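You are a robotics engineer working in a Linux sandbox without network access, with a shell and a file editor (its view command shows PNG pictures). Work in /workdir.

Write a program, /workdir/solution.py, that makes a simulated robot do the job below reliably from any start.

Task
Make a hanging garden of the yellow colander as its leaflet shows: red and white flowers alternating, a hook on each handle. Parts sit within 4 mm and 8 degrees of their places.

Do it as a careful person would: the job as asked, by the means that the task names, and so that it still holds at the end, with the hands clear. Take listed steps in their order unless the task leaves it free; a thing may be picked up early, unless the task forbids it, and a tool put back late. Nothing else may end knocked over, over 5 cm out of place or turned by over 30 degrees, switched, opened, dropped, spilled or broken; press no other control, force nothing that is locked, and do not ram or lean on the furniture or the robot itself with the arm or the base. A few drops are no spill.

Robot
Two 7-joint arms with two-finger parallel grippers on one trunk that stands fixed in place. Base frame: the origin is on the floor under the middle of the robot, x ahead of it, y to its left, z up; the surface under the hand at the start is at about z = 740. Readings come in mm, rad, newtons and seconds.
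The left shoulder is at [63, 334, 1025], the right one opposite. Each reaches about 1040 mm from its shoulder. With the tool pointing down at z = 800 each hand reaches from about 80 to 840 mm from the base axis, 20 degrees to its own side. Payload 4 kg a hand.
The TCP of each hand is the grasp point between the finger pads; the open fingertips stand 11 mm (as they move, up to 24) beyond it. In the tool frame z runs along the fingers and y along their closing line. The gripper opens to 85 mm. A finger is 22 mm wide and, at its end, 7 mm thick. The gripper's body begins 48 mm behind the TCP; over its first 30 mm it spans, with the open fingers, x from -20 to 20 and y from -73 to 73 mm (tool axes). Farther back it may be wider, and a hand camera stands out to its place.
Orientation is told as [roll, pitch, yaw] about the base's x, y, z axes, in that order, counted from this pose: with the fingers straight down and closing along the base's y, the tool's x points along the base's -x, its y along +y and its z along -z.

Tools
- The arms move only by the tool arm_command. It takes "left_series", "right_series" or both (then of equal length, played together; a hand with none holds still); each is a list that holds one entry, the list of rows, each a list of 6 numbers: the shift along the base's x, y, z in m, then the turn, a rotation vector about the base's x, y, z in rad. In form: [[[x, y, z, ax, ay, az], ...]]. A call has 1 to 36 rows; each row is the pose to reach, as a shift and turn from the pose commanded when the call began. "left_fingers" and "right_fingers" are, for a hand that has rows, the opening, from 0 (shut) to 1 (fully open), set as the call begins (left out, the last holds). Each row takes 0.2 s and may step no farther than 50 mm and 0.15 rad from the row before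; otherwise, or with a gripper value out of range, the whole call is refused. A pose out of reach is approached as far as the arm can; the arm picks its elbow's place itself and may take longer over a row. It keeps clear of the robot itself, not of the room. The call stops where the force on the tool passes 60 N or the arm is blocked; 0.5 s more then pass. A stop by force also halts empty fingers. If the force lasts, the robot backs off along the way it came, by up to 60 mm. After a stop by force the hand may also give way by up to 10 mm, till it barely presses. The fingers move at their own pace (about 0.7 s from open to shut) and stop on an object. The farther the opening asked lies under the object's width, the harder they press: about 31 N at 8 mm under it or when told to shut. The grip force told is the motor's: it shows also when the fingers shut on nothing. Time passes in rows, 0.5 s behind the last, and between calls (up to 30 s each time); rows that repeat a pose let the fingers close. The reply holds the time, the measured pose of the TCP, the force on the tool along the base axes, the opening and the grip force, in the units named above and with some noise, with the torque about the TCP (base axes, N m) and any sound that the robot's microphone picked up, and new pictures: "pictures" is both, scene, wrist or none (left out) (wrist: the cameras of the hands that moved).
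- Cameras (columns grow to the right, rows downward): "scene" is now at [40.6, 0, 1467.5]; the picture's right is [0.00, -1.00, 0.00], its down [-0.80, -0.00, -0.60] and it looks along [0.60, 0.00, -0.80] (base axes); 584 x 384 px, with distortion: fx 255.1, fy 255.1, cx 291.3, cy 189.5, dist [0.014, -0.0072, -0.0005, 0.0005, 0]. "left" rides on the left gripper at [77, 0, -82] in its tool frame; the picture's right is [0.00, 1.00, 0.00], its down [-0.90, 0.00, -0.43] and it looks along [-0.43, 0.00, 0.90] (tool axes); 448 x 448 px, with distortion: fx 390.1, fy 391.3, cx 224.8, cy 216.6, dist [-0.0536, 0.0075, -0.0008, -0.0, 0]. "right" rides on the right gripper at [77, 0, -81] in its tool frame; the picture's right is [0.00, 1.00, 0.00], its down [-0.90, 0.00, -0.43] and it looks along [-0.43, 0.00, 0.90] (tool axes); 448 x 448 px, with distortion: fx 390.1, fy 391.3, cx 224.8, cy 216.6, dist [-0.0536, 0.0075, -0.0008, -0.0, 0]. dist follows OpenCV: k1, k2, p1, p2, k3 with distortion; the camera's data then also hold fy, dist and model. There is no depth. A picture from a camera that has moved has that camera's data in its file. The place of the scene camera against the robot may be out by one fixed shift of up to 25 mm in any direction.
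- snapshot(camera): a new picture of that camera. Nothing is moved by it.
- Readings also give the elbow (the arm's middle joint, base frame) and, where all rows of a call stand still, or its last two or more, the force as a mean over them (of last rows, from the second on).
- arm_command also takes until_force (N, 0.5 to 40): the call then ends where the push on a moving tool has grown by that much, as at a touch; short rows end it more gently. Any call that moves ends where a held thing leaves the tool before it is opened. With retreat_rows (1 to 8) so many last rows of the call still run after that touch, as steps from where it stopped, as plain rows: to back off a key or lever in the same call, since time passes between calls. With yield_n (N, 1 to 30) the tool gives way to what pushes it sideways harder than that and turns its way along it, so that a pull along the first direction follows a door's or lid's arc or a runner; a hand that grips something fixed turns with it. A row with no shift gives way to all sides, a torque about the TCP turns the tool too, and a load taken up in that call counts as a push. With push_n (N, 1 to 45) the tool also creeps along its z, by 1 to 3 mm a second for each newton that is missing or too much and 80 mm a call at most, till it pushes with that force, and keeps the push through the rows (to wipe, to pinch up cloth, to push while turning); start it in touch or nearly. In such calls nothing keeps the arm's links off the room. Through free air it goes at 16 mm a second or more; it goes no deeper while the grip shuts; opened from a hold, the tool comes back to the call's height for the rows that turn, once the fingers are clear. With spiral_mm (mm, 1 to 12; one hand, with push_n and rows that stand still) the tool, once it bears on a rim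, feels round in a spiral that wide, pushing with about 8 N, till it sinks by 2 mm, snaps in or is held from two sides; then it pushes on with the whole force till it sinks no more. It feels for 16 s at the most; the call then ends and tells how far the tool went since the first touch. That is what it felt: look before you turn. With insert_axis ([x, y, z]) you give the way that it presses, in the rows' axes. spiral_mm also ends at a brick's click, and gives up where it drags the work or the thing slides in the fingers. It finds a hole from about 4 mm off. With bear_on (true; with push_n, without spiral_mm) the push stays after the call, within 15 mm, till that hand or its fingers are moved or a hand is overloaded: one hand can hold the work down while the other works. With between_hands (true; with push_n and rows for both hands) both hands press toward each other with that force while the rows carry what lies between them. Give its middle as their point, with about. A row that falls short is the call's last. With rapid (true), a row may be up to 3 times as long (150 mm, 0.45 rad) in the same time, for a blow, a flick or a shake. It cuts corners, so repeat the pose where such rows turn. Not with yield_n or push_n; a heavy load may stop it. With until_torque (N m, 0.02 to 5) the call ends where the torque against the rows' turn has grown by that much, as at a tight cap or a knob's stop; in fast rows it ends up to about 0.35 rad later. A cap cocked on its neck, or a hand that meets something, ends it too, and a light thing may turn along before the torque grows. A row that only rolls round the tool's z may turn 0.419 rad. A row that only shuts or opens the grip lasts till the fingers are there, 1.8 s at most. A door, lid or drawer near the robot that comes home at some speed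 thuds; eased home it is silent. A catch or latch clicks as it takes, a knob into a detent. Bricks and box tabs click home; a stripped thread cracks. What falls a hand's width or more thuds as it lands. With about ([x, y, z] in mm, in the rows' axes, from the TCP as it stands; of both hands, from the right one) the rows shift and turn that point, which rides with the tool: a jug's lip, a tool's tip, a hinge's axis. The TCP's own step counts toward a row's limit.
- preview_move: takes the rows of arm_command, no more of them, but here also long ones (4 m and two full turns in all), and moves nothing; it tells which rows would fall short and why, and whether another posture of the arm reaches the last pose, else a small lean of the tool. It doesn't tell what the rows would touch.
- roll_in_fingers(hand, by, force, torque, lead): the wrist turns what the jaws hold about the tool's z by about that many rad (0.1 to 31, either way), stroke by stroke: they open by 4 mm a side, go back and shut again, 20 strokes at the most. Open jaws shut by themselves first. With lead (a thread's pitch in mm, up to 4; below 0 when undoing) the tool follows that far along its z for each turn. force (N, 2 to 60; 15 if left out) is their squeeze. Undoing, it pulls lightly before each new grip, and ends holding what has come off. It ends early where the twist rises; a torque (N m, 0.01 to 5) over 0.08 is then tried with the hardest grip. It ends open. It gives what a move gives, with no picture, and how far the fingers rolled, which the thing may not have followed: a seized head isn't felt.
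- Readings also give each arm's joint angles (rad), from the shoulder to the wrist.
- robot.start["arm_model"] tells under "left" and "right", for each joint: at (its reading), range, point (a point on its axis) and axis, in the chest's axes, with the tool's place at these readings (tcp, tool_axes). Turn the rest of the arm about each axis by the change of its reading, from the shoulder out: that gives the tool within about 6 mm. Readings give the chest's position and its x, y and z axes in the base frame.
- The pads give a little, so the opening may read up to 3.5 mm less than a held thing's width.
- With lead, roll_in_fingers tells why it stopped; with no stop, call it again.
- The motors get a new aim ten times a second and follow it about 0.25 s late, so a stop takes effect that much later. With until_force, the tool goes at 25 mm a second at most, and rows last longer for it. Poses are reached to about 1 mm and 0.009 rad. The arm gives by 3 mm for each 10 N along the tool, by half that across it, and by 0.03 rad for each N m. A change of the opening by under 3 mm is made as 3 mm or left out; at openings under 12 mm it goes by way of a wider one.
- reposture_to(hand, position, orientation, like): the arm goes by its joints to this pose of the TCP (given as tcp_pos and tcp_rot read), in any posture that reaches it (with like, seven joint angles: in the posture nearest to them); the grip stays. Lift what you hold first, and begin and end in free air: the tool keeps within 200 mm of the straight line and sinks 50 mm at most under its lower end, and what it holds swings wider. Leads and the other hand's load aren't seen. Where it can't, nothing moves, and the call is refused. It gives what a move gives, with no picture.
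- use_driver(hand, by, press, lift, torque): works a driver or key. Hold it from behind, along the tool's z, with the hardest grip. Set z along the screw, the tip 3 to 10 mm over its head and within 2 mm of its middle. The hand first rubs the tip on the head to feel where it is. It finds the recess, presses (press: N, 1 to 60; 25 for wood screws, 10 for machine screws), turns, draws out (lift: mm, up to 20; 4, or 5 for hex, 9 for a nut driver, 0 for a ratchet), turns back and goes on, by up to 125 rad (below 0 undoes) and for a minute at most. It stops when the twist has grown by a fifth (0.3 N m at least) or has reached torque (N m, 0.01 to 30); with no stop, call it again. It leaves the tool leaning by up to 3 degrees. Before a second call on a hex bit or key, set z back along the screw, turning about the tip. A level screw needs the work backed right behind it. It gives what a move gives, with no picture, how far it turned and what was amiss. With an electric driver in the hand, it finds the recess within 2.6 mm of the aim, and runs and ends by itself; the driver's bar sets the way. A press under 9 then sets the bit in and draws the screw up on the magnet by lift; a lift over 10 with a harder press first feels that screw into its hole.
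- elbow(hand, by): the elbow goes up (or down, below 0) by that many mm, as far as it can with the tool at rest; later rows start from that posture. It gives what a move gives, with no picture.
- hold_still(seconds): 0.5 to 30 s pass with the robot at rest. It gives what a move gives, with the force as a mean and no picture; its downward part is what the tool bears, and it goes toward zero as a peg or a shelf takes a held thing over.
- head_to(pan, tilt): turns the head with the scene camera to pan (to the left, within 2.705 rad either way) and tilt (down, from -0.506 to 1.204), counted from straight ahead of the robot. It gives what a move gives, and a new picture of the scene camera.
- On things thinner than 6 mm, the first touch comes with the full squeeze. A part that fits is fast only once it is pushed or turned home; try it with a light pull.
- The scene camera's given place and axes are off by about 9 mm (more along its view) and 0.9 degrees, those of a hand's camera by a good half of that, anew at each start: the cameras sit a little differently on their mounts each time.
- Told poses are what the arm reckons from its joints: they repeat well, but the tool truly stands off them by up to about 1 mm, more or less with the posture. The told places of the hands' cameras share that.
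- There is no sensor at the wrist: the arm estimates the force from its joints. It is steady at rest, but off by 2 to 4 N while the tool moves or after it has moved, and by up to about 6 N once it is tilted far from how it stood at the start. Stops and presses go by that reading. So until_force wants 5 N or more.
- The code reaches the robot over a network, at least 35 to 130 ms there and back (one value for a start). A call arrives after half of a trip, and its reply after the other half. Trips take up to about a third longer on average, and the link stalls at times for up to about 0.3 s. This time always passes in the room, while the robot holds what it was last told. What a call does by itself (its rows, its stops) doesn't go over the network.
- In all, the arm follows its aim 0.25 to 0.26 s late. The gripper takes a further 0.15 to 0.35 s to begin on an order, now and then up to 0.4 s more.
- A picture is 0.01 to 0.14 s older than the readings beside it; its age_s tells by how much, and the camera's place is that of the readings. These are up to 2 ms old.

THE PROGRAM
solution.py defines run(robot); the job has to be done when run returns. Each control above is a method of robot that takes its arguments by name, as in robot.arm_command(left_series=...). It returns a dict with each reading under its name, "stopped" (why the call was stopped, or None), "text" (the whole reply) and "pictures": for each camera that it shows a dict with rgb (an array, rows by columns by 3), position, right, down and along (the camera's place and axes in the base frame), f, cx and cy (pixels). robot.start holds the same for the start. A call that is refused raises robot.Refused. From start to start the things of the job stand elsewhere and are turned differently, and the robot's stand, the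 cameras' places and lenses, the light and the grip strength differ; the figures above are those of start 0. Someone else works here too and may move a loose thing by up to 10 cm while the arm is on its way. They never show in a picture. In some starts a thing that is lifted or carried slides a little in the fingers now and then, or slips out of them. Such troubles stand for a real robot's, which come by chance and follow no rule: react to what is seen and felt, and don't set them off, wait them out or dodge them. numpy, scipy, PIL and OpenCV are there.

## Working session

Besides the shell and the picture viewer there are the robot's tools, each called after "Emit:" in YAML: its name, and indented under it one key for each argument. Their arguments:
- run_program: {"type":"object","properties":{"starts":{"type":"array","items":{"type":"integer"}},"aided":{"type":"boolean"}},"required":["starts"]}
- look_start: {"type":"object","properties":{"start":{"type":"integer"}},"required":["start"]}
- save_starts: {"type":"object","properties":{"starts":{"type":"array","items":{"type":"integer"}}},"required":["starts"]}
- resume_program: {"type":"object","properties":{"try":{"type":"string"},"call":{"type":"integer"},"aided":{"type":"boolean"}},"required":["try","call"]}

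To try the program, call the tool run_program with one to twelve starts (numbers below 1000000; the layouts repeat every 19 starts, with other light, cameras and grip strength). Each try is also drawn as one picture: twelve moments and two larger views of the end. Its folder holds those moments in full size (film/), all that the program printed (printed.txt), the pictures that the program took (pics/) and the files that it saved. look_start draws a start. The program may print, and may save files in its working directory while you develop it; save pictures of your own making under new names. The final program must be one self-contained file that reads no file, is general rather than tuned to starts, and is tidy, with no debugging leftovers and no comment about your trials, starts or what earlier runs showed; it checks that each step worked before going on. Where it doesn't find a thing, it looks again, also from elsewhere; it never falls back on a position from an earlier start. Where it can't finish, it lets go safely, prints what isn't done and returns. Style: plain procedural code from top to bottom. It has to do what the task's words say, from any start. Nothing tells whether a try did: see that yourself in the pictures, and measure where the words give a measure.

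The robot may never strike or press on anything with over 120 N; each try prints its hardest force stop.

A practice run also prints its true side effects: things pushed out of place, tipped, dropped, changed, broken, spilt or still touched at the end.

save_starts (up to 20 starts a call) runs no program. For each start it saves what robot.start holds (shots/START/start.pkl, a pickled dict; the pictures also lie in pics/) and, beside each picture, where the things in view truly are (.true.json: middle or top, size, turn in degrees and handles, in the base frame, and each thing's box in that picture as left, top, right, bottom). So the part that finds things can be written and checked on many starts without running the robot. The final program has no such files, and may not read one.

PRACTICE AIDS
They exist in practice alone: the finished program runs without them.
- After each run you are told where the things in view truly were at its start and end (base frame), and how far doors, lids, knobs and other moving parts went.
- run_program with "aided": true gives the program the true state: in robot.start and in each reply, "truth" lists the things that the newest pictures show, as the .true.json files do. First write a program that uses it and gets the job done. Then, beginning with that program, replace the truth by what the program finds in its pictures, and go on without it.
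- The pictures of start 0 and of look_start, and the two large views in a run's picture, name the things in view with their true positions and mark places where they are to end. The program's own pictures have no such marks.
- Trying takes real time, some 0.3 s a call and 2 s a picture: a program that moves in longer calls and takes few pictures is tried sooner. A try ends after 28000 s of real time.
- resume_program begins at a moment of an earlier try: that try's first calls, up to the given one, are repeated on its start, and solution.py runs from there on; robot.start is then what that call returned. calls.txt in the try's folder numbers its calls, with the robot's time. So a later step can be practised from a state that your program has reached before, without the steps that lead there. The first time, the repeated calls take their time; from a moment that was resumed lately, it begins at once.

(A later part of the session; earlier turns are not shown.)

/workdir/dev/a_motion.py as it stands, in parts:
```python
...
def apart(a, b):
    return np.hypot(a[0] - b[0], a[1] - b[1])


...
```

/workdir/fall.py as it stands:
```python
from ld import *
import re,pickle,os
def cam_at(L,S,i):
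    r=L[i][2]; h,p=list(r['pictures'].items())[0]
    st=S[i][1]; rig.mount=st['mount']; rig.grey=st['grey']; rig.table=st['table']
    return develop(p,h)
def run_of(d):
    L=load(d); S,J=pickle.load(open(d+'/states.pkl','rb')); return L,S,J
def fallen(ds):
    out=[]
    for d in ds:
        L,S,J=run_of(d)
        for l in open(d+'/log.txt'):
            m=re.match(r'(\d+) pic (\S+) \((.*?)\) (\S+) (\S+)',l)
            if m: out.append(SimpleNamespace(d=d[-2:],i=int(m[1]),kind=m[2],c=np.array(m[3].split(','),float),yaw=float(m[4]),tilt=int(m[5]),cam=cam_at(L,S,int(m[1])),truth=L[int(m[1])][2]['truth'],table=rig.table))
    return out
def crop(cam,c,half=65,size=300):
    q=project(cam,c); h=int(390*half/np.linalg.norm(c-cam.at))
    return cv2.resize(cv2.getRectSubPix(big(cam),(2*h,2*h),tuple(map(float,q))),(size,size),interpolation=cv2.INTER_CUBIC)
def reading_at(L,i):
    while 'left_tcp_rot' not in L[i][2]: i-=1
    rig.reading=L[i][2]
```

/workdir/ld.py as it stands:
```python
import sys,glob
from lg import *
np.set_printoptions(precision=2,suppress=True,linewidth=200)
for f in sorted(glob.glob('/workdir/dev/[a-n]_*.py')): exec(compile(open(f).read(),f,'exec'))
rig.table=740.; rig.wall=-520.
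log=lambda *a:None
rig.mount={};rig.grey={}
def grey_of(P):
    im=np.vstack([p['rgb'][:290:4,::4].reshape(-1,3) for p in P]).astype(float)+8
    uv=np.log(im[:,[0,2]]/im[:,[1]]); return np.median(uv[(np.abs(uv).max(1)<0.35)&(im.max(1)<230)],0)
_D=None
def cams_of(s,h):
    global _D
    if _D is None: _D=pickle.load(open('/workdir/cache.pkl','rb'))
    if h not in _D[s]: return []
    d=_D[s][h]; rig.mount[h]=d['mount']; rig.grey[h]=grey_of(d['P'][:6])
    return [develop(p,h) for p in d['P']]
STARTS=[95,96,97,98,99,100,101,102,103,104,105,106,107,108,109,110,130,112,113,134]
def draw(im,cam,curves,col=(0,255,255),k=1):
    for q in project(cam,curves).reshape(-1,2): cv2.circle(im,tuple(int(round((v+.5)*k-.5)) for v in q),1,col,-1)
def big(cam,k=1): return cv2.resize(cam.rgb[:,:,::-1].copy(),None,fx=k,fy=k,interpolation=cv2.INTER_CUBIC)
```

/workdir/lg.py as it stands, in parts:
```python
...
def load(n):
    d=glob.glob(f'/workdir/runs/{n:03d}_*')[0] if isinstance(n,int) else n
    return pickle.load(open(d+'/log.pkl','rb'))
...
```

```bash
cd /workdir; cat dev/g_hooks.py; cat mkres.py; cat exp/e5.py | cut -c1-300 | head -40
```

```text
# ---------------------------------------------------------------- hooks: where they are, and how to hold them

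def half_hook(radius):
    """A curve round one loop and down to the middle of the hook."""
    arc = np.array([(radius * np.cos(angle), 0, radius * np.sin(angle)) for angle in np.linspace(-0.1, np.pi + 0.73, 21)])
    return np.vstack([arc, arc[-1] + np.outer(np.arange(1, 6) / 5, (7.45, 0, -8.33))])


def hook_grip(heading, lean, width, aside, depth):
    """A hook's pose in the tool's frame, given the hand's attitude in the hook's frame."""
    return SimpleNamespace(foot=np.array([aside, 0, fingertip(width) - depth]), axes=tool_axes(heading, lean).T,
                           width=width, lean=lean)


# A hook's frame lies at the centre of the loop that is held, with x toward that loop's tip and z away from the
# other loop. It is hung with the back of the loop pinched, which leaves the eye free. Where it stands too far
# off for that, or lies flat, the fingers span the loop instead, and the other hand takes it over.
HOOK = np.array([half_hook(10), -half_hook(10) - 30 * UP])
OTHER_END = np.diag([-1.0, 1.0, -1.0])
PINCHES = [hook_grip(np.arccos(side), side * lean, 4, side * 15.5, 4) for side in (1, -1) for lean in np.arange(-1.4, 0.61, 0.1)]
SPANS = [hook_grip(side * np.pi / 2, lean, 24, 0, depth) for side in (1, -1)
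         for lean, depth in ((1.3, 7), (np.pi / 2, 1.5), (-np.pi / 2, 1.5))]
LEANS = np.arange(-2.1, 2.11, 0.1)


def holding(grip, loop, axes):
    """The pose of a hand that has a hook in a grip, when the hook has a given pose."""
    tool = axes @ grip.axes.T
    return (loop - tool @ grip.foot, *attitude_of(tool))


def merit_of(hand, pose, points, lift, opening=22):
    return best_attitude(hand, lambda h, t: pose[0], [pose[1:]], points, opening, lift)[0]


def on_handle(side, outside=0.0, above=0.0):
    """The pose of an upright hook whose loop is centred on a handle's bar, or stands off from there."""
    out = job.yaw + side * np.pi
    return job.at + (136.6 + outside) * level(out) + (126 + above) * UP, turn(out + np.pi)


def hanging_merits(hand, grips, side):
    points, (bar, axes) = obstacles(), on_handle(side)
    points = points[(points[:, 2] > bar[2] + 14) | (np.linalg.norm((points - bar)[:, :2], axis=1) > 70)]
    return np.array([merit_of(hand, holding(grip, bar, axes), points, 45) if grip.width < 10 else -np.inf for grip in grips])


def plan_hook(hooks, side):
    """The hook, hand and grip that suit both the hook's place and the handle, or at least its place."""
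    plans, points = [], obstacles(job.block)
    for hand in SHOULDER:
        for grip, hanging in zip(PINCHES + SPANS, hanging_merits(hand, PINCHES + SPANS, side)):
            for hook in hooks:
                pos, heading, lean = pose = holding(grip, hook.at, hook.axes)
                lowest = pos[2] - fingertip(grip.width) * np.cos(lean) - 11 * abs(np.sin(lean))
                if abs((hook.axes @ grip.axes[1])[2]) < 0.1 and lowest > hook.floor:
                    merit = merit_of(hand, pose, points, 35, grip.width + 18)
                    plans += [(merit + max(hanging, -5) - 5 * abs(lean), hook, hand, grip)] * int(merit > 0)
    if not plans:
        raise RuntimeError("no hook was found within reach")
    return max(plans, key=lambda plan: plan[0])[1:]


def hooks_in_block(cam, block):
    """The hooks that a picture from the side shows in the block's slots, upright or tipped over."""
    hooks, tips = [], np.arange(-1.2, 1.21, 0.1)
    outline = standing(PARTS["block"].outline, np.array([(*block.at[:2], block.yaw)]), rig.table)[0]
    for pivot in block.at + 15 * UP + np.outer([32.5, -32.5], level(block.yaw)):
        turns = Rotation.from_euler("ZY", lattice([block.yaw, block.yaw + np.pi], tips))
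        curves = posed(HOOK[:1] + 30 * UP, np.tile(pivot, (len(turns), 1)), turns.as_rotvec())
        scores, fits = wire_agreement(cam, curves, 2.0), []
        for axes in turns.as_matrix().reshape(2, -1, 3, 3)[[0, 1], scores.reshape(2, -1).argmax(1)]:
            along = level(bearing(axes[:, 0]))
            fits.append(fit_pose(cam, HOOK[:1], pivot + 30 * axes[:, 2], axes, pivot,
                                 [shift(0.3 * along), twist(0.02 * along), twist(0.03 * axes[:, 1])], 0.8, wire_agreement))
        place, axes, score = max(fits, key=lambda fit: fit[2])
        heading, tip, _ = Rotation.from_matrix(axes).as_euler("ZYX")
        log('  slot', (place - pivot) @ turn(heading), tip, [f[2] for f in fits], true('hook', pivot + 30 * UP))  #DEV
        if score > 0.3:
            axes = Rotation.from_euler("ZY", [block.yaw + np.pi * (np.cos(heading - block.yaw) < 0), tip]).as_matrix()
            loop = place - axes[:, 1] * ((place - pivot) @ axes[:, 1])
            hooks.append(SimpleNamespace(at=loop, axes=axes, floor=rig.table + 27, marks=outline - loop))
    return hooks


def read_block():
    """Look at the block from the side, and return the hooks in it."""
    for _ in range(4):
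        look_for("block", job.block.at)
        if not loose("block"):
            break
        job.block = loose("block")[0]
        target, points, choices = job.block.at + 35 * UP, obstacles(), []
        for hand, lean in [(hand, lean) for hand in SHOULDER for lean in (1.3, 1.15, 1.0, 0.8)]:
            heading = outward(hand, target) + wrap(job.block.yaw + np.pi / 2 - outward(hand, target), np.pi)
            pos = target - tool_axes(heading, lean) @ (CAMERA_AT + CAMERA_ALONG * 230)
            choices.append((merit_of(hand, (pos, heading, lean), points, 100, 85) + 20 * lean, hand, heading, lean))
        _, hand, heading, lean = max(choices)
        forget(job.block)
        cam = mark_wires(view(hand, target, 230, heading - outward(hand, target), lean))
        block = nearest([thing for thing in note_things(cam) if thing.kind == "block"], target, 25)
        log('  block', hand, lean, block)  #DEV
        if block:
            job.block = block
            return hooks_in_block(cam, block)
    raise RuntimeError("the block of hooks was not found")


def grip_hook(hand, grip):
    """Shut the fingers on a hook. If they have it, it becomes the load."""
    width = set_fingers(hand, max(grip.width - 9, 0))
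    log('  hook grip', width)  #DEV
    if not 0.5 * grip.width + 3 * (grip.width > 10) * 2 < width < grip.width + 3:
        set_fingers(hand, grip.width + 18)
        return False
    job.load = SimpleNamespace(kind="hook", hand=hand, foot=grip.foot, axes=grip.axes, width=width)
    return True


def take_hook(hook, hand, grip):
    """Grip a hook where it stands or lies, and lift it."""
    goal, heading, lean = holding(grip, hook.at, hook.axes)
    if cross(hand, goal, heading, lean) or move_exactly(hand, within_reach(hand, goal + 50 * UP, heading, lean), heading, lean):
        return
    place, _, score = fit_pose(snapshot(hand), hook.marks, hook.at, np.eye(3), hook.at,
                               [shift((1, 0, 0)), shift((0, 1, 0)), twist(0.01 * UP)], 1.0)
    log('  close', place - hook.at, score)  #DEV
    if score < 0.22:
        return
    goal = goal + place - hook.at
    set_fingers(hand, grip.width + 18)
    if not move(hand, goal + 25 * UP, heading, lean, until_force=8):
        move_exactly(hand, goal + 25 * UP, heading, lean)
        move(hand, goal, heading, lean, step=5, until_force=8)
        log('  lift', tool_frame(hand)[0] - goal, rig.reading["stopped"])  #DEV
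        if tool_frame(hand)[0][2] < goal[2] + 3:
            grip_hook(hand, grip)
    move(hand, goal + 35 * UP, step=8)


# ---------------------------------------------------------------- hooks: from hand to hand, and onto a handle

def hook_held():
    if job.load and rig.reading[job.load.hand + "_opening"] < job.load.width - 2:
        log('  LOST hook')  #DEV
        job.load = None
    return job.load is not None


def meeting_places():
    """Points above the bare table beside the colander, first on the side that the block is on."""
    places = lattice([-220, 220], [480, 400], [340, 250])[:, [1, 0, 2]] + (0, job.at[1], rig.table)
    return places[(places[:, 1] > -320) & (places[:, 1] < 280)]


def measure_hook():
    """Show the hook to the other hand's camera, and measure how it sits in the fingers."""
    load, loop = job.load, meeting_places()[0]
    hand, other, side = load.hand, OTHER[load.hand], np.sign(SHOULDER[load.hand][1])
    choices = [(axes[2, 2] - 0.2 * abs(lean - 0.2) - 0.2 * abs(wrap(heading + 0.8 * side)), holding(load, loop, axes))
               for heading in AROUND[::9] for lean in LEANS for axes in [tool_axes(heading, lean) @ load.axes]
               if abs(axes[1, 1]) > 0.99 and reaches(hand, *holding(load, loop, axes))]
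    pos, *attitude = max(choices, key=lambda choice: choice[0])[1]
    if cross(hand, pos + 75 * UP, *attitude, 15, 70) or move(hand, pos + 75 * UP, *attitude) or not hook_held():
        return
    looking = side * np.pi / 2, 1.45
    near = loop - 15 * UP - tool_axes(*looking) @ (CAMERA_AT + CAMERA_ALONG * 170)
    rig.out.add(other)
    set_fingers(other, 85)
    if not (swing(other, near - 90 * tool_axes(*looking)[:, 2], *looking) or move(other, near, *looking, settle=3)):
        behind = snapshot(other)
        move(hand, pos, *attitude, step=20, settle=3)
        cam, (pos, tool) = mark_wires(snapshot(other), behind), tool_frame(hand)
        loop, axes = pos + tool @ load.foot, tool @ load.axes
        fits = [fit_pose(cam, HOOK, loop, axes @ turn(flip), loop - 15 * axes[:, 2],
                         [shift(2.5 * axes[:, 0]), shift(2.5 * axes[:, 2]), twist(0.08 * axes[:, 1])], 2.0, wire_agreement)
                for flip in (0, np.pi)]
        place, turned, score = max(fits, key=lambda fit: fit[2])
        log('  shown', (place - loop) @ axes, np.degrees(Rotation.from_matrix(axes.T @ turned).as_rotvec()), [f[2] for f in fits], true('hook', loop - 15 * axes[:, 2] - 27 * UP))  #DEV
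        if score > 0.25:
            load.foot, load.axes = (place - pos) @ tool, tool.T @ turned
    back_off(other, 90)


def plan_meeting(side):
    """The grip in which the other hand takes over the hook by its free loop, and the poses of both hands."""
    load, taker, points = job.load, OTHER[job.load.hand], obstacles()
    giver = np.vstack([lattice(np.linspace(x0, x1, 5), np.linspace(-y, y, 7), np.linspace(z0, z1, 7))
                       for x0, x1, y, z0, z1 in hand_boxes(load.width)])
    giver = ((giver - load.foot) @ load.axes + 30 * UP) @ OTHER_END
    rooms = np.array([gap_to_hand(giver @ grip.axes.T + grip.foot, 22) for grip in PINCHES])
    merits = np.maximum(hanging_merits(taker, PINCHES, side), 0) + np.minimum(rooms, 14) - [5 * abs(grip.lean) for grip in PINCHES]
    upright = [axes for axes in (tool_axes(heading, lean) @ load.axes for heading in AROUND for lean in LEANS) if abs(axes[2, 1]) < 0.055]
    for grip in [PINCHES[k] for k in np.argsort(-merits) if rooms[k] > 6]:
        def ease(axes):
            """High where each hand comes from its own side, not from below, and with its camera up."""
            tools = {load.hand: axes @ load.axes.T, taker: axes @ OTHER_END @ grip.axes.T}
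            return (tools["right"][1, 2] - tools["left"][1, 2] - 2 * max(tools["right"][2, 2], tools["left"][2, 2], -0.2)
                    + 0.1 * (tools["right"][2, 0] + tools["left"][2, 0]))

        for axes, loop in [(axes, loop) for axes in sorted(upright, key=ease)[:-25:-1] if ease(axes) > 0.1 for loop in meeting_places()]:
            poses = {load.hand: holding(load, loop, axes), taker: holding(grip, loop - 30 * axes[:, 2], axes @ OTHER_END)}
            if all(merit_of(hand, (pos - back * tool_axes(*attitude)[:, 2], *attitude), points, 0) > 19
                   for hand, (pos, *attitude) in poses.items() for back in (70, 0)):
                log('hand over', ease(axes), grip.lean, grip.foot, poses['left'], poses['right'])  #DEV
                return grip, poses
    raise RuntimeError("the hook cannot be passed to the other hand")


def hand_over(side):
    giver, taker = job.load.hand, OTHER[job.load.hand]
    grip, poses = plan_meeting(side)
    goal, *attitude = poses[taker]
    back = -tool_axes(*attitude)[:, 2]
    park(taker)
    set_fingers(taker, 22)
    if swing(giver, *poses[giver]) or move_exactly(giver, *poses[giver]) or not hook_held():
        return
    rig.out.add(taker)
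    if not (swing(taker, goal + 70 * back, *attitude) or move_exactly(taker, goal + 25 * back, *attitude, step=15)):
        move(taker, goal, *attitude, step=6, until_force=8)
        log('  met', tool_frame(taker)[0] - goal, tool_frame(giver)[0] - poses[giver][0], rig.reading["stopped"])  #DEV
        width = job.load.width
        if grip_hook(taker, grip):
            log('  both', rig.reading["left_contact_force"], rig.reading["right_contact_force"])  #DEV
            set_fingers(giver, width + 18)
    back_off(OTHER[job.load.hand], 70)


def find_handle(cam, side):
    """Shift the colander's place so that a handle lies where a picture shows it. False if it shows none."""
    curves = np.vstack([handle_edges()[:6], RIM[::4] @ turn(-np.pi / 4).T]) @ turn(side * np.pi).T
    place, _, score = fit_pose(cam, curves, job.at, turn(job.yaw), job.at, [shift((1.5, 0, 0)), shift((0, 1.5, 0))], 1.2)
    log('  handle', place - job.at, score, true('colander', place))  #DEV
    job.at = place if score > 0.25 else job.at
    return score > 0.25


def hang(side):
    """Carry the hook to a handle, thread its loop over the bar and let go. False if it did not get there."""
    load = job.load
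    hand, above = load.hand, holding(load, *on_handle(side, 22, 70))
    if cross(hand, *above, 15, 70) or move_exactly(hand, within_reach(hand, *above), *above[1:]) or not hook_held():
        return False
    cam = snapshot(hand)
    if (follow_colander(cam, 0.0) or 0) > 6 or not find_handle(cam, side):
        refind_colander(OTHER[hand])
        return False
    move_exactly(hand, *holding(load, *on_handle(side, 22, 30)), step=12)
    find_handle(snapshot(hand), side)
    move_exactly(hand, *holding(load, *on_handle(side, 22, 28)))
    way = [(22, 28), (13.2, 17.8), (3.9, 7.3), (1, -1)]
    for k, offset in enumerate(way):
        if move(hand, *holding(load, *on_handle(side, *offset)), step=4, until_force=6) and k < 3:
            log('  BLOCKED', k, rig.reading[hand + "_contact_force"])  #DEV
            for offset in way[k::-1] + [(22, 45)]:
                move(hand, *holding(load, *on_handle(side, *offset)), step=6)
            return False
        log('  in', rig.reading["stopped"], rig.reading[hand + "_contact_force"])  #DEV
    job.load = None
    set_fingers(hand, 18)
    move(hand, holding(load, *on_handle(side, 1, 45))[0], step=10)
    set_fingers(hand, 85)
    return True


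def check_hook(side, hand):
    cam = mark_wires(snapshot(hand))
    find_handle(cam, side)
    loop, axes = on_handle(side, 0, -4.25)
    place, _, score = fit_pose(cam, HOOK[:1], loop, axes, loop, [shift(3 * axes[:, 1]), twist(0.05 * UP)], 1.5, wire_agreement)
    log('  hung', (place - loop) @ axes, score, true('hook', loop - 42 * UP))  #DEV
    for hand, spin in [(hand, wrap(bearing(axes[:, 0]) + turned - outward(hand, loop))) for hand in ("right", "left") for turned in (1.2, -1.2)]:  #DEV
        heading = outward(hand, loop) + spin  #DEV
        pos = loop - 15 * UP - tool_axes(heading, 1.1) @ (CAMERA_AT + CAMERA_ALONG * 240)  #DEV
        if merit_of(hand, (pos, heading, 1.1), obstacles(), 100) > 15:  #DEV
            set_fingers(hand, 85); cam = mark_wires(view(hand, loop - 15 * UP, 240, spin, 1.1))  #DEV
            place, _, score = fit_pose(cam, HOOK, loop, axes, loop, [shift(2 * axes[:, 1]), twist(0.04 * axes[:, 1])], 1.5, wire_agreement)  #DEV
            log('  side', (place - loop) @ axes, score, true('hook', loop - 42 * UP))  #DEV
            break  #DEV
    return True


def hang_hook(side):
    """Bring a hook to one handle, passing it from hand to hand where one grip does not serve all the way."""
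    for _ in range(5):
        if not hook_held():
            for hand in SHOULDER:
                if rig.reading[hand + "_opening"] < 60:
                    set_fingers(hand, 85)
            plan = plan_hook(read_block(), side)
            log('hook', side, plan[1], plan[2].lean, plan[2].foot, rig.reading["time_s"])  #DEV
            take_hook(*plan)
        if hook_held():
            measure_hook()
        if hook_held():
            hand = job.load.hand
            if hanging_merits(hand, [job.load], side)[0] < 3:
                hand_over(side)
            elif hang(side) and check_hook(side, hand):
                return
    raise RuntimeError("a hook could not be hung")


def hang_hooks():
    job.block = (loose("block") or [SimpleNamespace(at=job.at)])[0]
    for side in (0, 1):
        hang_hook(side)
# builds exp/e5.py: the hook part, resumed from the end state of garden runs
import sys,glob,pickle,base64,zlib
from fall import *
ST={}
for d in glob.glob('runs/020_*')+sum([glob.glob('runs/%s_*'%a) for a in sys.argv[1:]],[]):
    L,S,J=run_of(d); r=S[max(S)][1]
    J={k:v for k,v in J.items()}; J['leaflet']=J['leaflet'].astype(np.float32)
    ST[round(L[-1][2]['time_s'],1)]=(J,dict(mount=r['mount'],grey=r['grey'],table=r['table'],wall=r.get('wall') or pickle.load(open('wall.pkl','rb'))[int(d.split('start')[1])%19],ranges={h:np.array(L[0][2]['arm_model'][h]['range']) for h in SHOULDER}))
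b=base64.b64encode(zlib.compress(pickle.dumps(ST))).decode()
open('exp/e5.py','w').write('''
def run(robot):
    import pickle,base64,zlib
    ST=pickle.loads(zlib.decompress(base64.b64decode("%s")))
    J,R=ST[min(ST,key=lambda t:abs(t-robot.start["time_s"]))]
    vars(job).update(J); vars(rig).update(R)
    rig.robot, rig.reading, rig.out = robot, robot.start, set()
    job.load=None
    hang_hooks()
    park("left"); park("right")
'''%b)
print(sorted(ST))

def run(robot):
    import pickle,base64,zlib
    ST=pickle.loads(zlib.decompress(base64.b64decode("eJzM3QdUVMne93sUEHNCDGNEzDln7fSjgYYGGlpoaGKTW5KKghgGzAEVFbOY05gTjlmCOjo6KuacHTNiznr3/mtjWQfO89x3rbvuO2sd2edrWV37Uxto1hnrpFjM3tuwlJn4z8iMFg7SSZs7i/8I12mW0XFxg8My/DPSLBOGxYcNzkir4hkVEx8d5hocEzY4PjgkLGNWRkuPDHGsxYCo2FBhoCE6LmRARlrp4ISMtJqxQ2Lih7ULDI
    J,R=ST[min(ST,key=lambda t:abs(t-robot.start["time_s"]))]
    vars(job).update(J); vars(rig).update(R)
    rig.robot, rig.reading, rig.out = robot, robot.start, set()
    job.load=None
    hang_hooks()
    park("left"); park("right")
```

```bash
cd /workdir; cat fall.py rs.py hk.py; ls runs | tr '\n' ' '; python rs.py 020 'LOST|STOP|REFUSED|looked|ASIDE|lay down' 160
```

```text
from ld import *
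import re,pickle,os
def cam_at(L,S,i):
    r=L[i][2]; h,p=list(r['pictures'].items())[0]
    st=S[i][1]; rig.mount=st['mount']; rig.grey=st['grey']; rig.table=st['table']
    return develop(p,h)
def run_of(d):
    L=load(d); S,J=pickle.load(open(d+'/states.pkl','rb')); return L,S,J
def fallen(ds):
    out=[]
    for d in ds:
        L,S,J=run_of(d)
        for l in open(d+'/log.txt'):
            m=re.match(r'(\d+) pic (\S+) \((.*?)\) (\S+) (\S+)',l)
            if m: out.append(SimpleNamespace(d=d[-2:],i=int(m[1]),kind=m[2],c=np.array(m[3].split(','),float),yaw=float(m[4]),tilt=int(m[5]),cam=cam_at(L,S,int(m[1])),truth=L[int(m[1])][2]['truth'],table=rig.table))
    return out
def crop(cam,c,half=65,size=300):
    q=project(cam,c); h=int(390*half/np.linalg.norm(c-cam.at))
    return cv2.resize(cv2.getRectSubPix(big(cam),(2*h,2*h),tuple(map(float,q))),(size,size),interpolation=cv2.INTER_CUBIC)
def reading_at(L,i):
    while 'left_tcp_rot' not in L[i][2]: i-=1
    rig.reading=L[i][2]
import sys,glob,re
n=sys.argv[1]; pat=sys.argv[2] if len(sys.argv)>2 else r'LOST|STOP|ASIDE|looked|lay|laid|REFUSED|seen None|lying|upturned'
for d in sorted(glob.glob('/workdir/runs/%03d_*'%int(n)),key=lambda d:int(d.split('start')[1])):
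    print('==',d.split('/')[-1],'L',int(d.split('start')[1])%19)
    for l in open(d+'/log.txt'):
        if re.search(pat,l) and 'held thing left' not in l: print('  ',l.rstrip()[:int(sys.argv[3]) if len(sys.argv)>3 else 150])
from fall import *
W=pickle.load(open('/workdir/ends.pkl','rb')); rig.robot=SimpleNamespace(start=load('/workdir/runs/020_start0')[0][2]); rig.out=set()
def world(s):
    J=W[s]; vars(job).update(J); rig.table=job.at[2]; rig.wall=pickle.load(open('/workdir/wall.pkl','rb'))[s]; job.loose=[J['block']]
    job.done=[(k,None) for k in ('pad','disc','cup')]+[('pot',h) for h in range(6)]+[(('red','white')[h%2],h) for h in range(6)]+[('stopper',None)]
    return J['block']
rig.ranges={h:np.array(rig.robot.start['arm_model'][h]['range']) for h in SHOULDER}
002_start1 003_start0 004_start3 005_start0 006_start0 007_start0 008_start0 010_start16 010_start21 011_start100 011_start101 011_start102 011_start103 011_start104 011_start95 011_start96 011_start97 011_start98 011_start99 012_start111 012_start115 013_start105 013_start106 013_start107 013_start108 013_start109 013_start110 013_start112 013_start113 013_start130 013_start134 014_start0 014_start2 015_start1 015_start10 015_start11 015_start12 015_start13 015_start3 015_start4 015_start5 015_start6 015_start7 015_start8 015_start9 016_start6 016_start7 017_start4 017_start6 017_start7 018_start14 018_start17 018_start6 018_start8 019_start16 020_start0 020_start1 020_start13 020_start15 020_start16 020_start17 020_start18 020_start8 021_start16 022_start16 023_start16 024_start0 025_start16 026_start16 026_start4 == 020_start0 L 0
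   327   LOST pot 46.50
   332   looked (right, 600.70, -273.68, 0.10, 0.44) ((lying pot, [610.6 -221.3], 0.66))
   332 ASIDE ((kind, red), (at, [523.4 -228.7 739.1]), (yaw, 1.37), (score, 0.75)) 23.58 ((merit, 50.37), (take_merit, 25.39), (hand, right), (heading, 0.52), (lea
   346   lay down [450.0 -200.0 819.7] 0.35 0.30
   358   looked (right, 450.00, -200.00, 0.32, 0.44) ((red, [748.9 -21.4], 0.41), (red, [355.4 -322.7], 0.70), (red, [453.1 -198.6], 0.78))
   371   lay down [600.0 -230.0 784.4] 1.57 1.47
   383   looked (right, 600.00, -230.00, 0.18, 0.44) ((pot, [601.1 -221.0], 0.85))
== 020_start1 L 1
   82 ASIDE ((kind, cup), (at, [801.0 345.1 739.6]), (yaw, 0.00), (score, 0.75)) 25.98 ((merit, 51.52), (take_merit, 25.96), (hand, left), (heading, 0.00), (lean, 
   96   lay down [360.0 190.0 826.8] 5.06 0.30
   109   looked (left, 380.00, 190.00, -0.41, 0.44) ((cup, [361.9 186.5], 0.87))
   291   lay down [360.0 160.0 803.3] 1.05 0.30
   305   looked (left, 380.00, 160.00, -0.49, 0.44) ((pot, [644.8 -289.2], 0.75), (pot, [532.1 -308.5], 0.77), (pot, [361.6 162.7], 0.78))
== 020_start8 L 8
   189   lay down [600.0 344.6 800.2] 0.00 0.30
   201   looked (left, 600.00, 344.55, 0.03, 0.44) ((pot, [331.4 -205.3], 0.63), (pot, [445.0 -137.9], 0.70), (pot, [539.5 -227.0], 0.78), (pot, [520.0 -310.4], 0.
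   352 REFUSED right ([516.8 13.0 1000.8], 1.05, 0.85)
== 020_start13 L 13
   323 REFUSED right ([502.0 -39.3 1001.6], 0.17, 0.72)
   382   LOST white 44.50
   386   looked (right, 416.83, -454.25, -0.34, 0.44) ((white, [920.3 -483.4], 0.68), (white, [784.0 -515.1], 0.75), (lying white, [590.9 -309.7], 0.46))
   401   lay down [540.0 -260.0 802.3] 0.70 1.43
   413   looked (right, 540.00, -260.00, 0.14, 0.44) ((white, [920.3 -483.4], 0.68), (white, [784.0 -515.1], 0.75), (white, [548.0 -254.2], 0.80))
   544   LOST white 44.10
   548   looked (right, 780.00, -483.40, -0.21, 0.44) ((white, [807.2 -328.5], 0.80))
== 020_start15 L 15
   318 REFUSED right ([452.9 -58.5 1002.9], 0.52, 0.72)
== 020_start16 L 16
   308 REFUSED right ([497.5 -13.6 1001.1], 1.13, 0.85)
   309 REFUSED right ([493.2 161.8 1000.9], 1.40, 0.85)
   403 REFUSED right ([440.3 298.8 1044.0], 0.17, 0.45)
== 020_start17 L 17
   523   lay down [420.0 -260.0 774.2] 0.35 0.30
   537   looked (right, 420.00, -260.00, 0.19, 0.44) ((stopper, [424.7 -257.9], 0.63))
== 020_start18 L 18
   178   looked (right, 630.84, -306.32, 0.04, 0.44) ((pot, [433.5 -355.3], 0.55), (pot, [406.6 -236.6], 0.58), (pot, [524.5 -226.0], 0.62), (pot, [657.6 -211.5], 
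```

```bash
cd /workdir; cat tk.py; cat runs/025_start16/log.txt | cut -c1-200; python - <<E
import pickle
e=pickle.load(open('ends.pkl','rb'))
print(type(e)); 
for k in sorted(e): print(k, e[k] if not hasattr(e[k],'keys') else {a:(b if not hasattr(b,'shape') or b.size<5 else b.shape) for a,b in e[k].items()}); break
E
```

```text
import time,hk
from hk import *
import ld
ld.log=lambda *a:print('     ',*[np.round(np.hstack(x),2) if isinstance(x,tuple) else np.round(x,2) if not isinstance(x,str) else x for x in a])
for s in (3,4,15,16):
    b=job.block=world(s); y=b.yaw%np.pi; t=time.time()
    hooks=[SimpleNamespace(at=b.at+al*level(y)+45*UP,axes=turn(y),floor=rig.table+27) for al in (32.5,-32.5)]
    for side in (0,1):
        h,hand,g=plan_hook(hooks,side); hooks=[x for x in hooks if x is not h]
        o=[(hand,g.width,float(round(g.lean,1)))]
        job.load=SimpleNamespace(hand=hand,**vars(g))
        while hanging_merits(job.load.hand,[job.load],side)[0]<3 and len(o)<4:
            g,_=plan_meeting(side); job.load=SimpleNamespace(hand=OTHER[job.load.hand],**vars(g)); o.append((job.load.hand,float(round(g.lean,1))))
        print(s,side,o,hanging_merits(job.load.hand,[job.load],side).round(),round(time.time()-t,1))
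6   block right 1.30 ((kind, block), (at, [843.3 -148.1 739.1]), (yaw, 1.99), (score, 0.50))
6   slot [0.4 -2.4 29.9] -0.03 (0.58, 0.40) T[1.0 -1.6 -41.1] yaw -66 tilt 3
6   slot [-1.1 0.2 29.9] -0.06 (0.66, 0.45) T[-25.5 57.7 -41.1] yaw -66 tilt 3
6 hook 0 right 1.30 [0.0 0.0 17.7] 853.20
10   close [-1.3 -1.1 0.0] 0.32
15   lift [-0.5 0.2 -0.2] None
17   hook grip 22.90
32   shown [1.5 -0.0 1.0] [-0.0 4.1 -0.0] (0.49, 0.31) T[0.4 2.3 0.9] yaw 1 tilt 9
33 hand over 0.46 0.00 [15.5 0.0 21.0] ([491.9 34.6 1131.0], -3.14, -0.07) ([478.5 15.3 1076.1], -1.57, -1.80)
39 REFUSED right ([472.8 11.7 1079.2], -0.06, -0.46) (0.69, 0.41, 0.00, 1.25, -0.00, 1.28, 0.01) [0.5 0.9 0.0 0.4 -0.3 2.2 -0.8] it found no way there; nothing moved
41 REFUSED right ([478.5 15.3 1076.1], -1.57, -1.80) (0.21, 0.88, -0.04, 0.96, -0.95, 1.89, -1.09) [0.1 0.9 0.0 2.0 -1.7 1.8 -0.3] it found no way there; nothing moved
51   met [0.4 0.3 0.2] [-0.1 0.5 -0.5] None
53   hook grip 4.10
53   both (-0.20, 1.50, 0.30) (1.10, -1.50, -0.40)
59 STOP reposture_to stopped (right hand): the arm was blocked (forearm on something outside); the commanded pose is now the measured one
70   shown [2.4 0.0 -1.6] [0.0 -2.3 -0.0] (0.27, 0.26) T[2.6 -0.1 -2.6] yaw 0 tilt 166
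73 STOP reposture_to stopped (right hand): the arm was blocked; the commanded pose is now the measured one
78   garden [-0.2 -0.4] 0.54 0.07
78   handle [-0.4 -0.9 0.0] 0.55 T[-0.2 0.4 0.9] yaw -8 tilt 0
80   handle [0.2 0.1 0.0] 0.60 T[-0.4 0.3 0.9] yaw -8 tilt 0
83   in None (0.00, 0.90, 0.20)
84   in None (-1.50, 1.10, 0.60)
85   in None (-0.60, 0.70, 2.40)
86   in None (-1.50, 0.10, 1.10)
92   handle [0.0 0.4 0.0] 0.61 T[-0.4 -0.1 0.9] yaw -8 tilt 0
92   hung [0.0 -0.5 0.0] 0.58 T[-1.2 0.5 -0.8] yaw -8 tilt 174
100   side [0.0 1.0 0.0] 0.39 T[-1.2 0.5 -0.8] yaw -8 tilt 174
107   block right 1.30 ((kind, block), (at, [843.3 -148.6 739.1]), (yaw, 1.98), (score, 0.57))
107   slot [-20.4 3.4 20.5] -0.81 (0.23, 0.17) T[-460.2 390.8 33.9] yaw -8 tilt 174
107   slot [-0.6 -0.2 30.0] -0.05 (0.69, 0.48) T[-486.3 450.4 33.9] yaw -8 tilt 174
107 hook 1 right 1.30 [0.0 0.0 17.7] 1065.10
112   close [-0.8 -1.4 0.0] 0.40
117   lift [0.1 0.3 0.0] None
119   hook grip 22.90
134   shown [1.4 0.0 4.2] [-0.0 -1.1 -0.0] (0.23, 0.15) T none
135 hand over 0.46 -0.00 [-15.5 0.0 21.0] ([495.5 34.2 1040.1], -0.00, -0.00) ([480.0 14.9 985.1], -1.57, -1.80)
143 REFUSED right ([480.0 14.9 985.1], -1.57, -1.80) (0.22, 0.95, -0.02, 1.06, -0.92, 1.80, -0.93) [0.1 1.1 0.0 1.9 -1.7 1.8 -0.2] it found no way there; nothing moved
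150   met [-0.1 0.3 -0.8] [0.1 -0.1 -0.1] None
152   hook grip 4.10
152   both (-0.30, -1.90, 2.00) (0.20, 1.50, -1.80)
158 STOP reposture_to stopped (right hand): the arm was blocked; the commanded pose is now the measured one
168   shown [-0.4 0.0 -1.8] [0.0 -1.9 -0.0] (0.66, 0.43) T[-113.0 240.2 -219.7] yaw -8 tilt 174
171 STOP reposture_to stopped (right hand): the arm was blocked; the commanded pose is now the measured one
176   garden [-4.7 -1.8] -1.12 0.07
176   handle [-1.3 -0.6 0.0] 0.32 T[0.9 0.5 0.9] yaw -8 tilt 0
180   handle [0.2 -0.3 0.0] 0.10 T[0.7 0.9 0.9] yaw -8 tilt 0
184   in None (-0.50, 0.60, 0.80)
185   in None (-0.20, 0.30, 1.70)
186   in None (0.40, 1.10, 0.80)
187   in None (1.00, 0.90, 1.80)
193   handle [0.1 -0.1 0.0] 0.53 T[0.8 0.7 0.9] yaw -8 tilt 0
193   hung [0.0 0.2 0.0] 0.42 T[-270.4 40.1 -0.8] yaw -8 tilt 175
202   side [0.0 -0.5 0.0] 0.46 T none
<class 'dict'>
0 {'loose': [namespace(kind='block', at=array([ 756.71599608, -308.6141355 ,  739.08332581]), yaw=np.float64(1.8817916666666668), score=np.float64(0.5642168621563569))], 'done': [('pad', None), ('disc', None), ('cup', None), ('pot', 5), ('pot', 4), ('pot', 0), ('pot', 3), ('pot', 1), ('pot', 2), ('white', 5), ('red', 4), ('red', 0), ('white', 3), ('white', 1), ('red', 2), ('stopper', None)], 'skew': np.float64(0.005332958639636898), 'load': None, 'at': array([558.9798672 ,  19.92898942, 739.08332581]), 'yaw': np.float64(1.6258438543511784), 'leaflet': (1081, 3), 'clutter': (221, 3), 'wall': np.float64(-652.137259375), 'block': namespace(kind='block', at=array([ 756.71599608, -308.6141355 ,  739.08332581]), yaw=np.float64(1.8817916666666668), score=np.float64(0.5642168621563569))}
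```

```bash
cd /workdir; python - <<E
from fall import *
import glob
for d in sorted(glob.glob('runs/020_*')+glob.glob('runs/018_*')+glob.glob('runs/019_*')+glob.glob('runs/015_*')):
    try: L=load(d)
    except Exception as e: continue
    last={}
    out=[]
    for i,(n,k,r) in enumerate(L):
        T=r.get('truth')
        if not T: continue
        names=[t['name'] for t in T]
        for t in T:
            if 'colander' in t['name'] or 'block' in t['name'] or 'leaflet' in t['name']:
                c=np.array(t['centre'])
                if t['name'] in last and np.linalg.norm(c-last[t['name']][1])>5:
                    out.append((t['name'][:20],last[t['name']][0],i,(c-last[t['name']][1]).round().tolist()))
                last[t['name']]=(i,c)
    print(d,len(L),out)
E
grep -c . runs/020_*/printed.txt | head -3; cat runs/020_start13/printed.txt | cut -c1-300 | head; ls runs/020_start13
```

```text
runs/015_start1 584 []
runs/015_start10 260 []
runs/015_start11 562 []
runs/015_start12 595 []
runs/015_start13 1195 []
runs/015_start3 472 []
runs/015_start4 520 []
runs/015_start5 553 []
runs/015_start6 580 []
runs/015_start7 545 []
runs/015_start8 235 []
runs/015_start9 571 []
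runs/018_start14 224 []
runs/018_start17 408 []
runs/018_start6 430 []
runs/018_start8 430 []
runs/019_start16 109 []
runs/020_start0 616 []
runs/020_start1 589 []
runs/020_start13 608 []
runs/020_start15 530 []
runs/020_start16 531 []
runs/020_start17 568 []
runs/020_start18 547 []
runs/020_start8 571 []
runs/020_start0/printed.txt:0
runs/020_start1/printed.txt:0
runs/020_start13/printed.txt:0
calls.txt
film
film.png
log.pkl
log.txt
pics
printed.txt
solution.py
states.pkl
```

```bash
cd /workdir; python rs.py 020 'seen None|seen \(\[-?[3-9]|seen \(\[\S+ -?[3-9]' 160; python - <<E
import pickle,numpy as np
e=pickle.load(open('ends.pkl','rb')); w=pickle.load(open('wall.pkl','rb'))
for k in sorted(e): print(k, e[k]['at'][:2].round(), round(np.degrees(e[k]['yaw'])), e[k]['block'].at[:2].round(), round(np.degrees(e[k]['block'].yaw)), round(w[k]))
E
```

```text
== 020_start0 L 0
== 020_start1 L 1
   196   seen ([3.1 0.8 0.0], 0.56)
   246   seen ([-4.7 -3.3 0.0], 0.57)
   273   seen ([3.1 -0.2 0.0], 0.56)
   363   seen ([0.3 -4.7 0.0], 0.56)
   507   seen ([-5.0 -2.1 0.0], 0.72)
== 020_start8 L 8
   234   seen ([-0.1 -3.1 0.0], 0.59)
== 020_start13 L 13
   392   seen ([-3.0 0.6 0.0], 0.40)
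   477   seen ([-3.6 -0.3 0.0], 0.69)
== 020_start15 L 15
   308   seen ([0.7 3.4 0.0], 0.53)
== 020_start16 L 16
   89   seen ([3.2 -0.4 0.0], 0.81)
== 020_start17 L 17
== 020_start18 L 18
   521   seen ([-1.1 -3.4 0.0], 0.60)
0 [559.  20.] 93 [ 757. -309.] 108 -692
1 [547.  29.] 99 [ 752. -327.] 88 -686
2 [563.  85.] 4 [ 734. -283.] 98 -641
3 [587.  61.] 90 [ 761. -239.] 81 -641
4 [502. 139.] 2 [ 753. -167.] 85 -542
5 [422. -15.] 178 [ 757. -289.] 94 -737
6 [481.  99.] 115 [ 738. -266.] 101 -641
7 [549.  55.] 87 [ 724. -296.] 75 -644
8 [565.  90.] 88 [ 725. -250.] 77 -647
9 [ 512. -133.] 167 [ 732. -393.] 86 -839
10 [527. -56.] 6 [ 727. -314.] 77 -800
11 [470. 125.] 181 [ 701. -155.] 98 -644
12 [546. -35.] 90 [ 757. -440.] 88 -794
13 [587. -20.] 103 [ 761. -349.] 90 -737
14 [548.  20.] 157 [ 766. -311.] 83 -695
15 [529. -12.] 2 [ 778. -353.] 87 -737
16 [507. 252.] 172 [ 842. -149.] 114 -548
17 [441. -29.] 178 [ 756. -337.] 79 -740
18 [626. -25.] 8 [ 746. -305.] 95 -737
```

```bash
cd /workdir; python - <<E
from fall import *
import glob
for d in sorted(glob.glob('runs/020_*')+glob.glob('runs/018_*')+glob.glob('runs/015_*')+glob.glob('runs/01[1-3]_*')):
    try: L=load(d)
    except Exception as e: continue
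    last={}
    out=[]
    for i,(n,k,r) in enumerate(L):
        T=r.get('truth')
        if not T: continue
        for t in T:
            c=np.array(t['centre']); nm=t['name']
            if nm in last and t['foot_top_z'][0]<745 and last[nm][2]<745 and np.linalg.norm(c-last[nm][1])>8 and t['tilt']<20:
                out.append((nm[:28],last[nm][0],i,(c-last[nm][1]).round()[:2].tolist()))
            last[nm]=(i,c,t['foot_top_z'][0])
    print(d[5:],len(L),len(out),out[:3])
print([t['name'] for t in T])
E
```

```text
011_start100 60 0 []
011_start101 60 0 []
011_start102 32 0 []
011_start103 60 0 []
011_start104 60 0 []
011_start95 60 0 []
011_start96 32 0 []
011_start97 60 0 []
011_start98 60 0 []
011_start99 60 0 []
012_start111 18 0 []
012_start115 18 0 []
013_start105 58 0 []
013_start106 58 0 []
013_start107 58 0 []
013_start108 58 0 []
013_start109 58 0 []
013_start110 58 0 []
013_start112 58 0 []
013_start113 58 0 []
013_start130 58 0 []
013_start134 58 0 []
015_start1 584 3332 [('white flower plug', 0, 0, [-405.0, 16.0]), ('little clay pot', 0, 0, [141.0, -318.0]), ('red flower plug', 0, 0, [145.0, -140.0])]
015_start10 260 2469 [('white flower plug', 0, 0, [-333.0, 293.0]), ('little clay pot', 0, 0, [75.0, 393.0]), ('red flower plug', 0, 0, [150.0, -156.0])]
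015_start11 562 2662 [('white flower plug', 0, 0, [-114.0, 59.0]), ('little clay pot', 0, 0, [116.0, 224.0]), ('red flower plug', 0, 0, [108.0, 44.0])]
015_start12 595 2681 [('white flower plug', 0, 0, [-407.0, -119.0]), ('little clay pot', 0, 0, [299.0, 66.0]), ('red flower plug', 0, 0, [325.0, 215.0])]
015_start13 1195 9948 [('white flower plug', 0, 0, [-367.0, 61.0]), ('little clay pot', 0, 0, [38.0, 249.0]), ('red flower plug', 0, 0, [-326.0, -70.0])]
015_start3 472 2654 [('white flower plug', 0, 0, [112.0, -276.0]), ('little clay pot', 0, 0, [326.0, 26.0]), ('red flower plug', 0, 0, [-155.0, 228.0])]
015_start4 520 3187 [('white flower plug', 0, 0, [-188.0, 56.0]), ('little clay pot', 0, 0, [93.0, -110.0]), ('red flower plug', 0, 0, [120.0, 104.0])]
015_start5 553 2855 [('white flower plug', 0, 0, [-158.0, -154.0]), ('little clay pot', 0, 0, [394.0, -12.0]), ('red flower plug', 0, 0, [65.0, -108.0])]
015_start6 580 2698 [('white flower plug', 0, 0, [-316.0, 88.0]), ('little clay pot', 0, 0, [169.0, 2.0]), ('red flower plug', 0, 0, [160.0, -264.0])]
015_start7 545 2685 [('white flower plug', 0, 0, [101.0, -160.0]), ('little clay pot', 0, 0, [368.0, 178.0]), ('red flower plug', 0, 0, [239.0, 35.0])]
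015_start8 235 2357 [('white flower plug', 0, 0, [269.0, -122.0]), ('little clay pot', 0, 0, [207.0, -23.0]), ('red flower plug', 0, 0, [-173.0, 42.0])]
015_start9 571 2952 [('white flower plug', 0, 0, [-102.0, 16.0]), ('little clay pot', 0, 0, [-198.0, 167.0]), ('red flower plug', 0, 0, [-81.0, -129.0])]
018_start14 224 2353 [('white flower plug', 0, 0, [51.0, 213.0]), ('little clay pot', 0, 0, [433.0, -154.0]), ('red flower plug', 0, 0, [422.0, -17.0])]
018_start17 408 3327 [('little clay pot', 0, 0, [10.0, -191.0]), ('red flower plug', 0, 0, [243.0, 22.0]), ('little clay pot', 0, 0, [-110.0, 198.0])]
018_start6 430 3265 [('white flower plug', 0, 0, [-316.0, 88.0]), ('little clay pot', 0, 0, [169.0, 2.0]), ('red flower plug', 0, 0, [160.0, -264.0])]
018_start8 430 3523 [('white flower plug', 0, 0, [269.0, -122.0]), ('little clay pot', 0, 0, [207.0, -23.0]), ('red flower plug', 0, 0, [-173.0, 42.0])]
020_start0 616 3568 [('white flower plug', 0, 0, [-194.0, 100.0]), ('little clay pot', 0, 0, [115.0, 79.0]), ('red flower plug', 0, 0, [168.0, 93.0])]
020_start1 589 3742 [('white flower plug', 0, 0, [-405.0, 16.0]), ('little clay pot', 0, 0, [141.0, -318.0]), ('red flower plug', 0, 0, [145.0, -140.0])]
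020_start13 608 3033 [('white flower plug', 0, 0, [-367.0, 61.0]), ('little clay pot', 0, 0, [38.0, 249.0]), ('red flower plug', 0, 0, [-326.0, -70.0])]
020_start15 530 3083 [('white flower plug', 0, 0, [-543.0, 141.0]), ('little clay pot', 0, 0, [6.0, 146.0]), ('red flower plug', 0, 0, [210.0, -264.0])]
020_start16 531 3266 [('white flower plug', 0, 0, [105.0, -48.0]), ('little clay pot', 0, 0, [39.0, 184.0]), ('red flower plug', 0, 0, [154.0, -96.0])]
020_start17 568 3180 [('little clay pot', 0, 0, [10.0, -191.0]), ('red flower plug', 0, 0, [243.0, 22.0]), ('little clay pot', 0, 0, [-110.0, 198.0])]
020_start18 547 3337 [('white flower plug', 0, 0, [-343.0, 87.0]), ('little clay pot', 0, 0, [195.0, 47.0]), ('red flower plug', 0, 0, [-265.0, -51.0])]
020_start8 571 3305 [('white flower plug', 0, 0, [269.0, -122.0]), ('little clay pot', 0, 0, [207.0, -23.0]), ('red flower plug', 0, 0, [-173.0, 42.0])]
['yellow colander', 'blue cup stopper', 'cork pot disc', 'clay watering cup', 'round drain pad', 'white flower plug', 'red flower plug', 'little clay pot', 'white flower plug', 'little clay pot', 'red flower plug', 'little clay pot', 'little clay pot', 'red flower plug', 'little clay pot', 'little clay pot']
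```

```bash
cd /workdir; python - <<E
from fall import *
import glob
for d in sorted(glob.glob('runs/020_*')+glob.glob('runs/018_*')+glob.glob('runs/015_*')):
    try: L=load(d)
    except Exception as e: continue
    known=[]; out=[]
    for i,(n,k,r) in enumerate(L):
        T=r.get('truth')
        if not T or n not in('snapshot','start','head_to'): continue
        for t in T:
            c=np.array(t['centre']); nm=t['name']
            if t['foot_top_z'][0]<745 and not any(m==nm and apart(c,p)<6 for m,p in known):
                if i>75: out.append((i,nm[:10],int(min([apart(c,p) for m,p in known if m==nm],default=-1)),t['tilt']))
                known.append((nm,c))
    print(d[5:],out[:6])
E
```

```text
015_start1 [(110, 'clay water', 187, 0), (185, 'little cla', 83, 0)]
015_start10 []
015_start11 []
015_start12 []
015_start13 [(155, 'clay water', 58, 86)]
015_start3 []
015_start4 []
015_start5 []
015_start6 []
015_start7 []
015_start8 [(113, 'round drai', 65, 0)]
015_start9 []
018_start14 [(107, 'clay water', 69, 85), (135, 'blue cup s', 9, 0), (194, 'little cla', 23, 76), (222, 'little cla', 175, 76)]
018_start17 [(108, 'clay water', 64, 85), (136, 'blue cup s', 146, 0), (151, 'round drai', 81, 0), (175, 'little cla', 69, 76), (205, 'little cla', 55, 76), (233, 'little cla', 88, 180)]
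018_start6 [(107, 'clay water', 92, 85), (136, 'blue cup s', 137, 0), (157, 'clay water', 7, 85), (165, 'round drai', 6, 0), (194, 'little cla', 31, 76), (225, 'little cla', 45, 75)]
018_start8 [(107, 'clay water', 77, 85), (135, 'blue cup s', 170, 130), (166, 'round drai', 7, 0), (196, 'little cla', 135, 76), (224, 'little cla', 64, 76), (252, 'little cla', 111, 180)]
020_start0 [(327, 'little cla', 35, 76), (358, 'red flower', 77, 0), (383, 'little cla', 18, 0)]
020_start1 [(109, 'clay water', 466, 0), (305, 'little cla', 367, 0)]
020_start13 [(382, 'white flow', 215, 79), (413, 'white flow', 58, 0)]
020_start15 []
020_start16 []
020_start17 [(537, 'blue cup s', 385, 0)]
020_start18 [(175, 'little cla', 62, 0)]
020_start8 [(201, 'little cla', 463, 0)]
```

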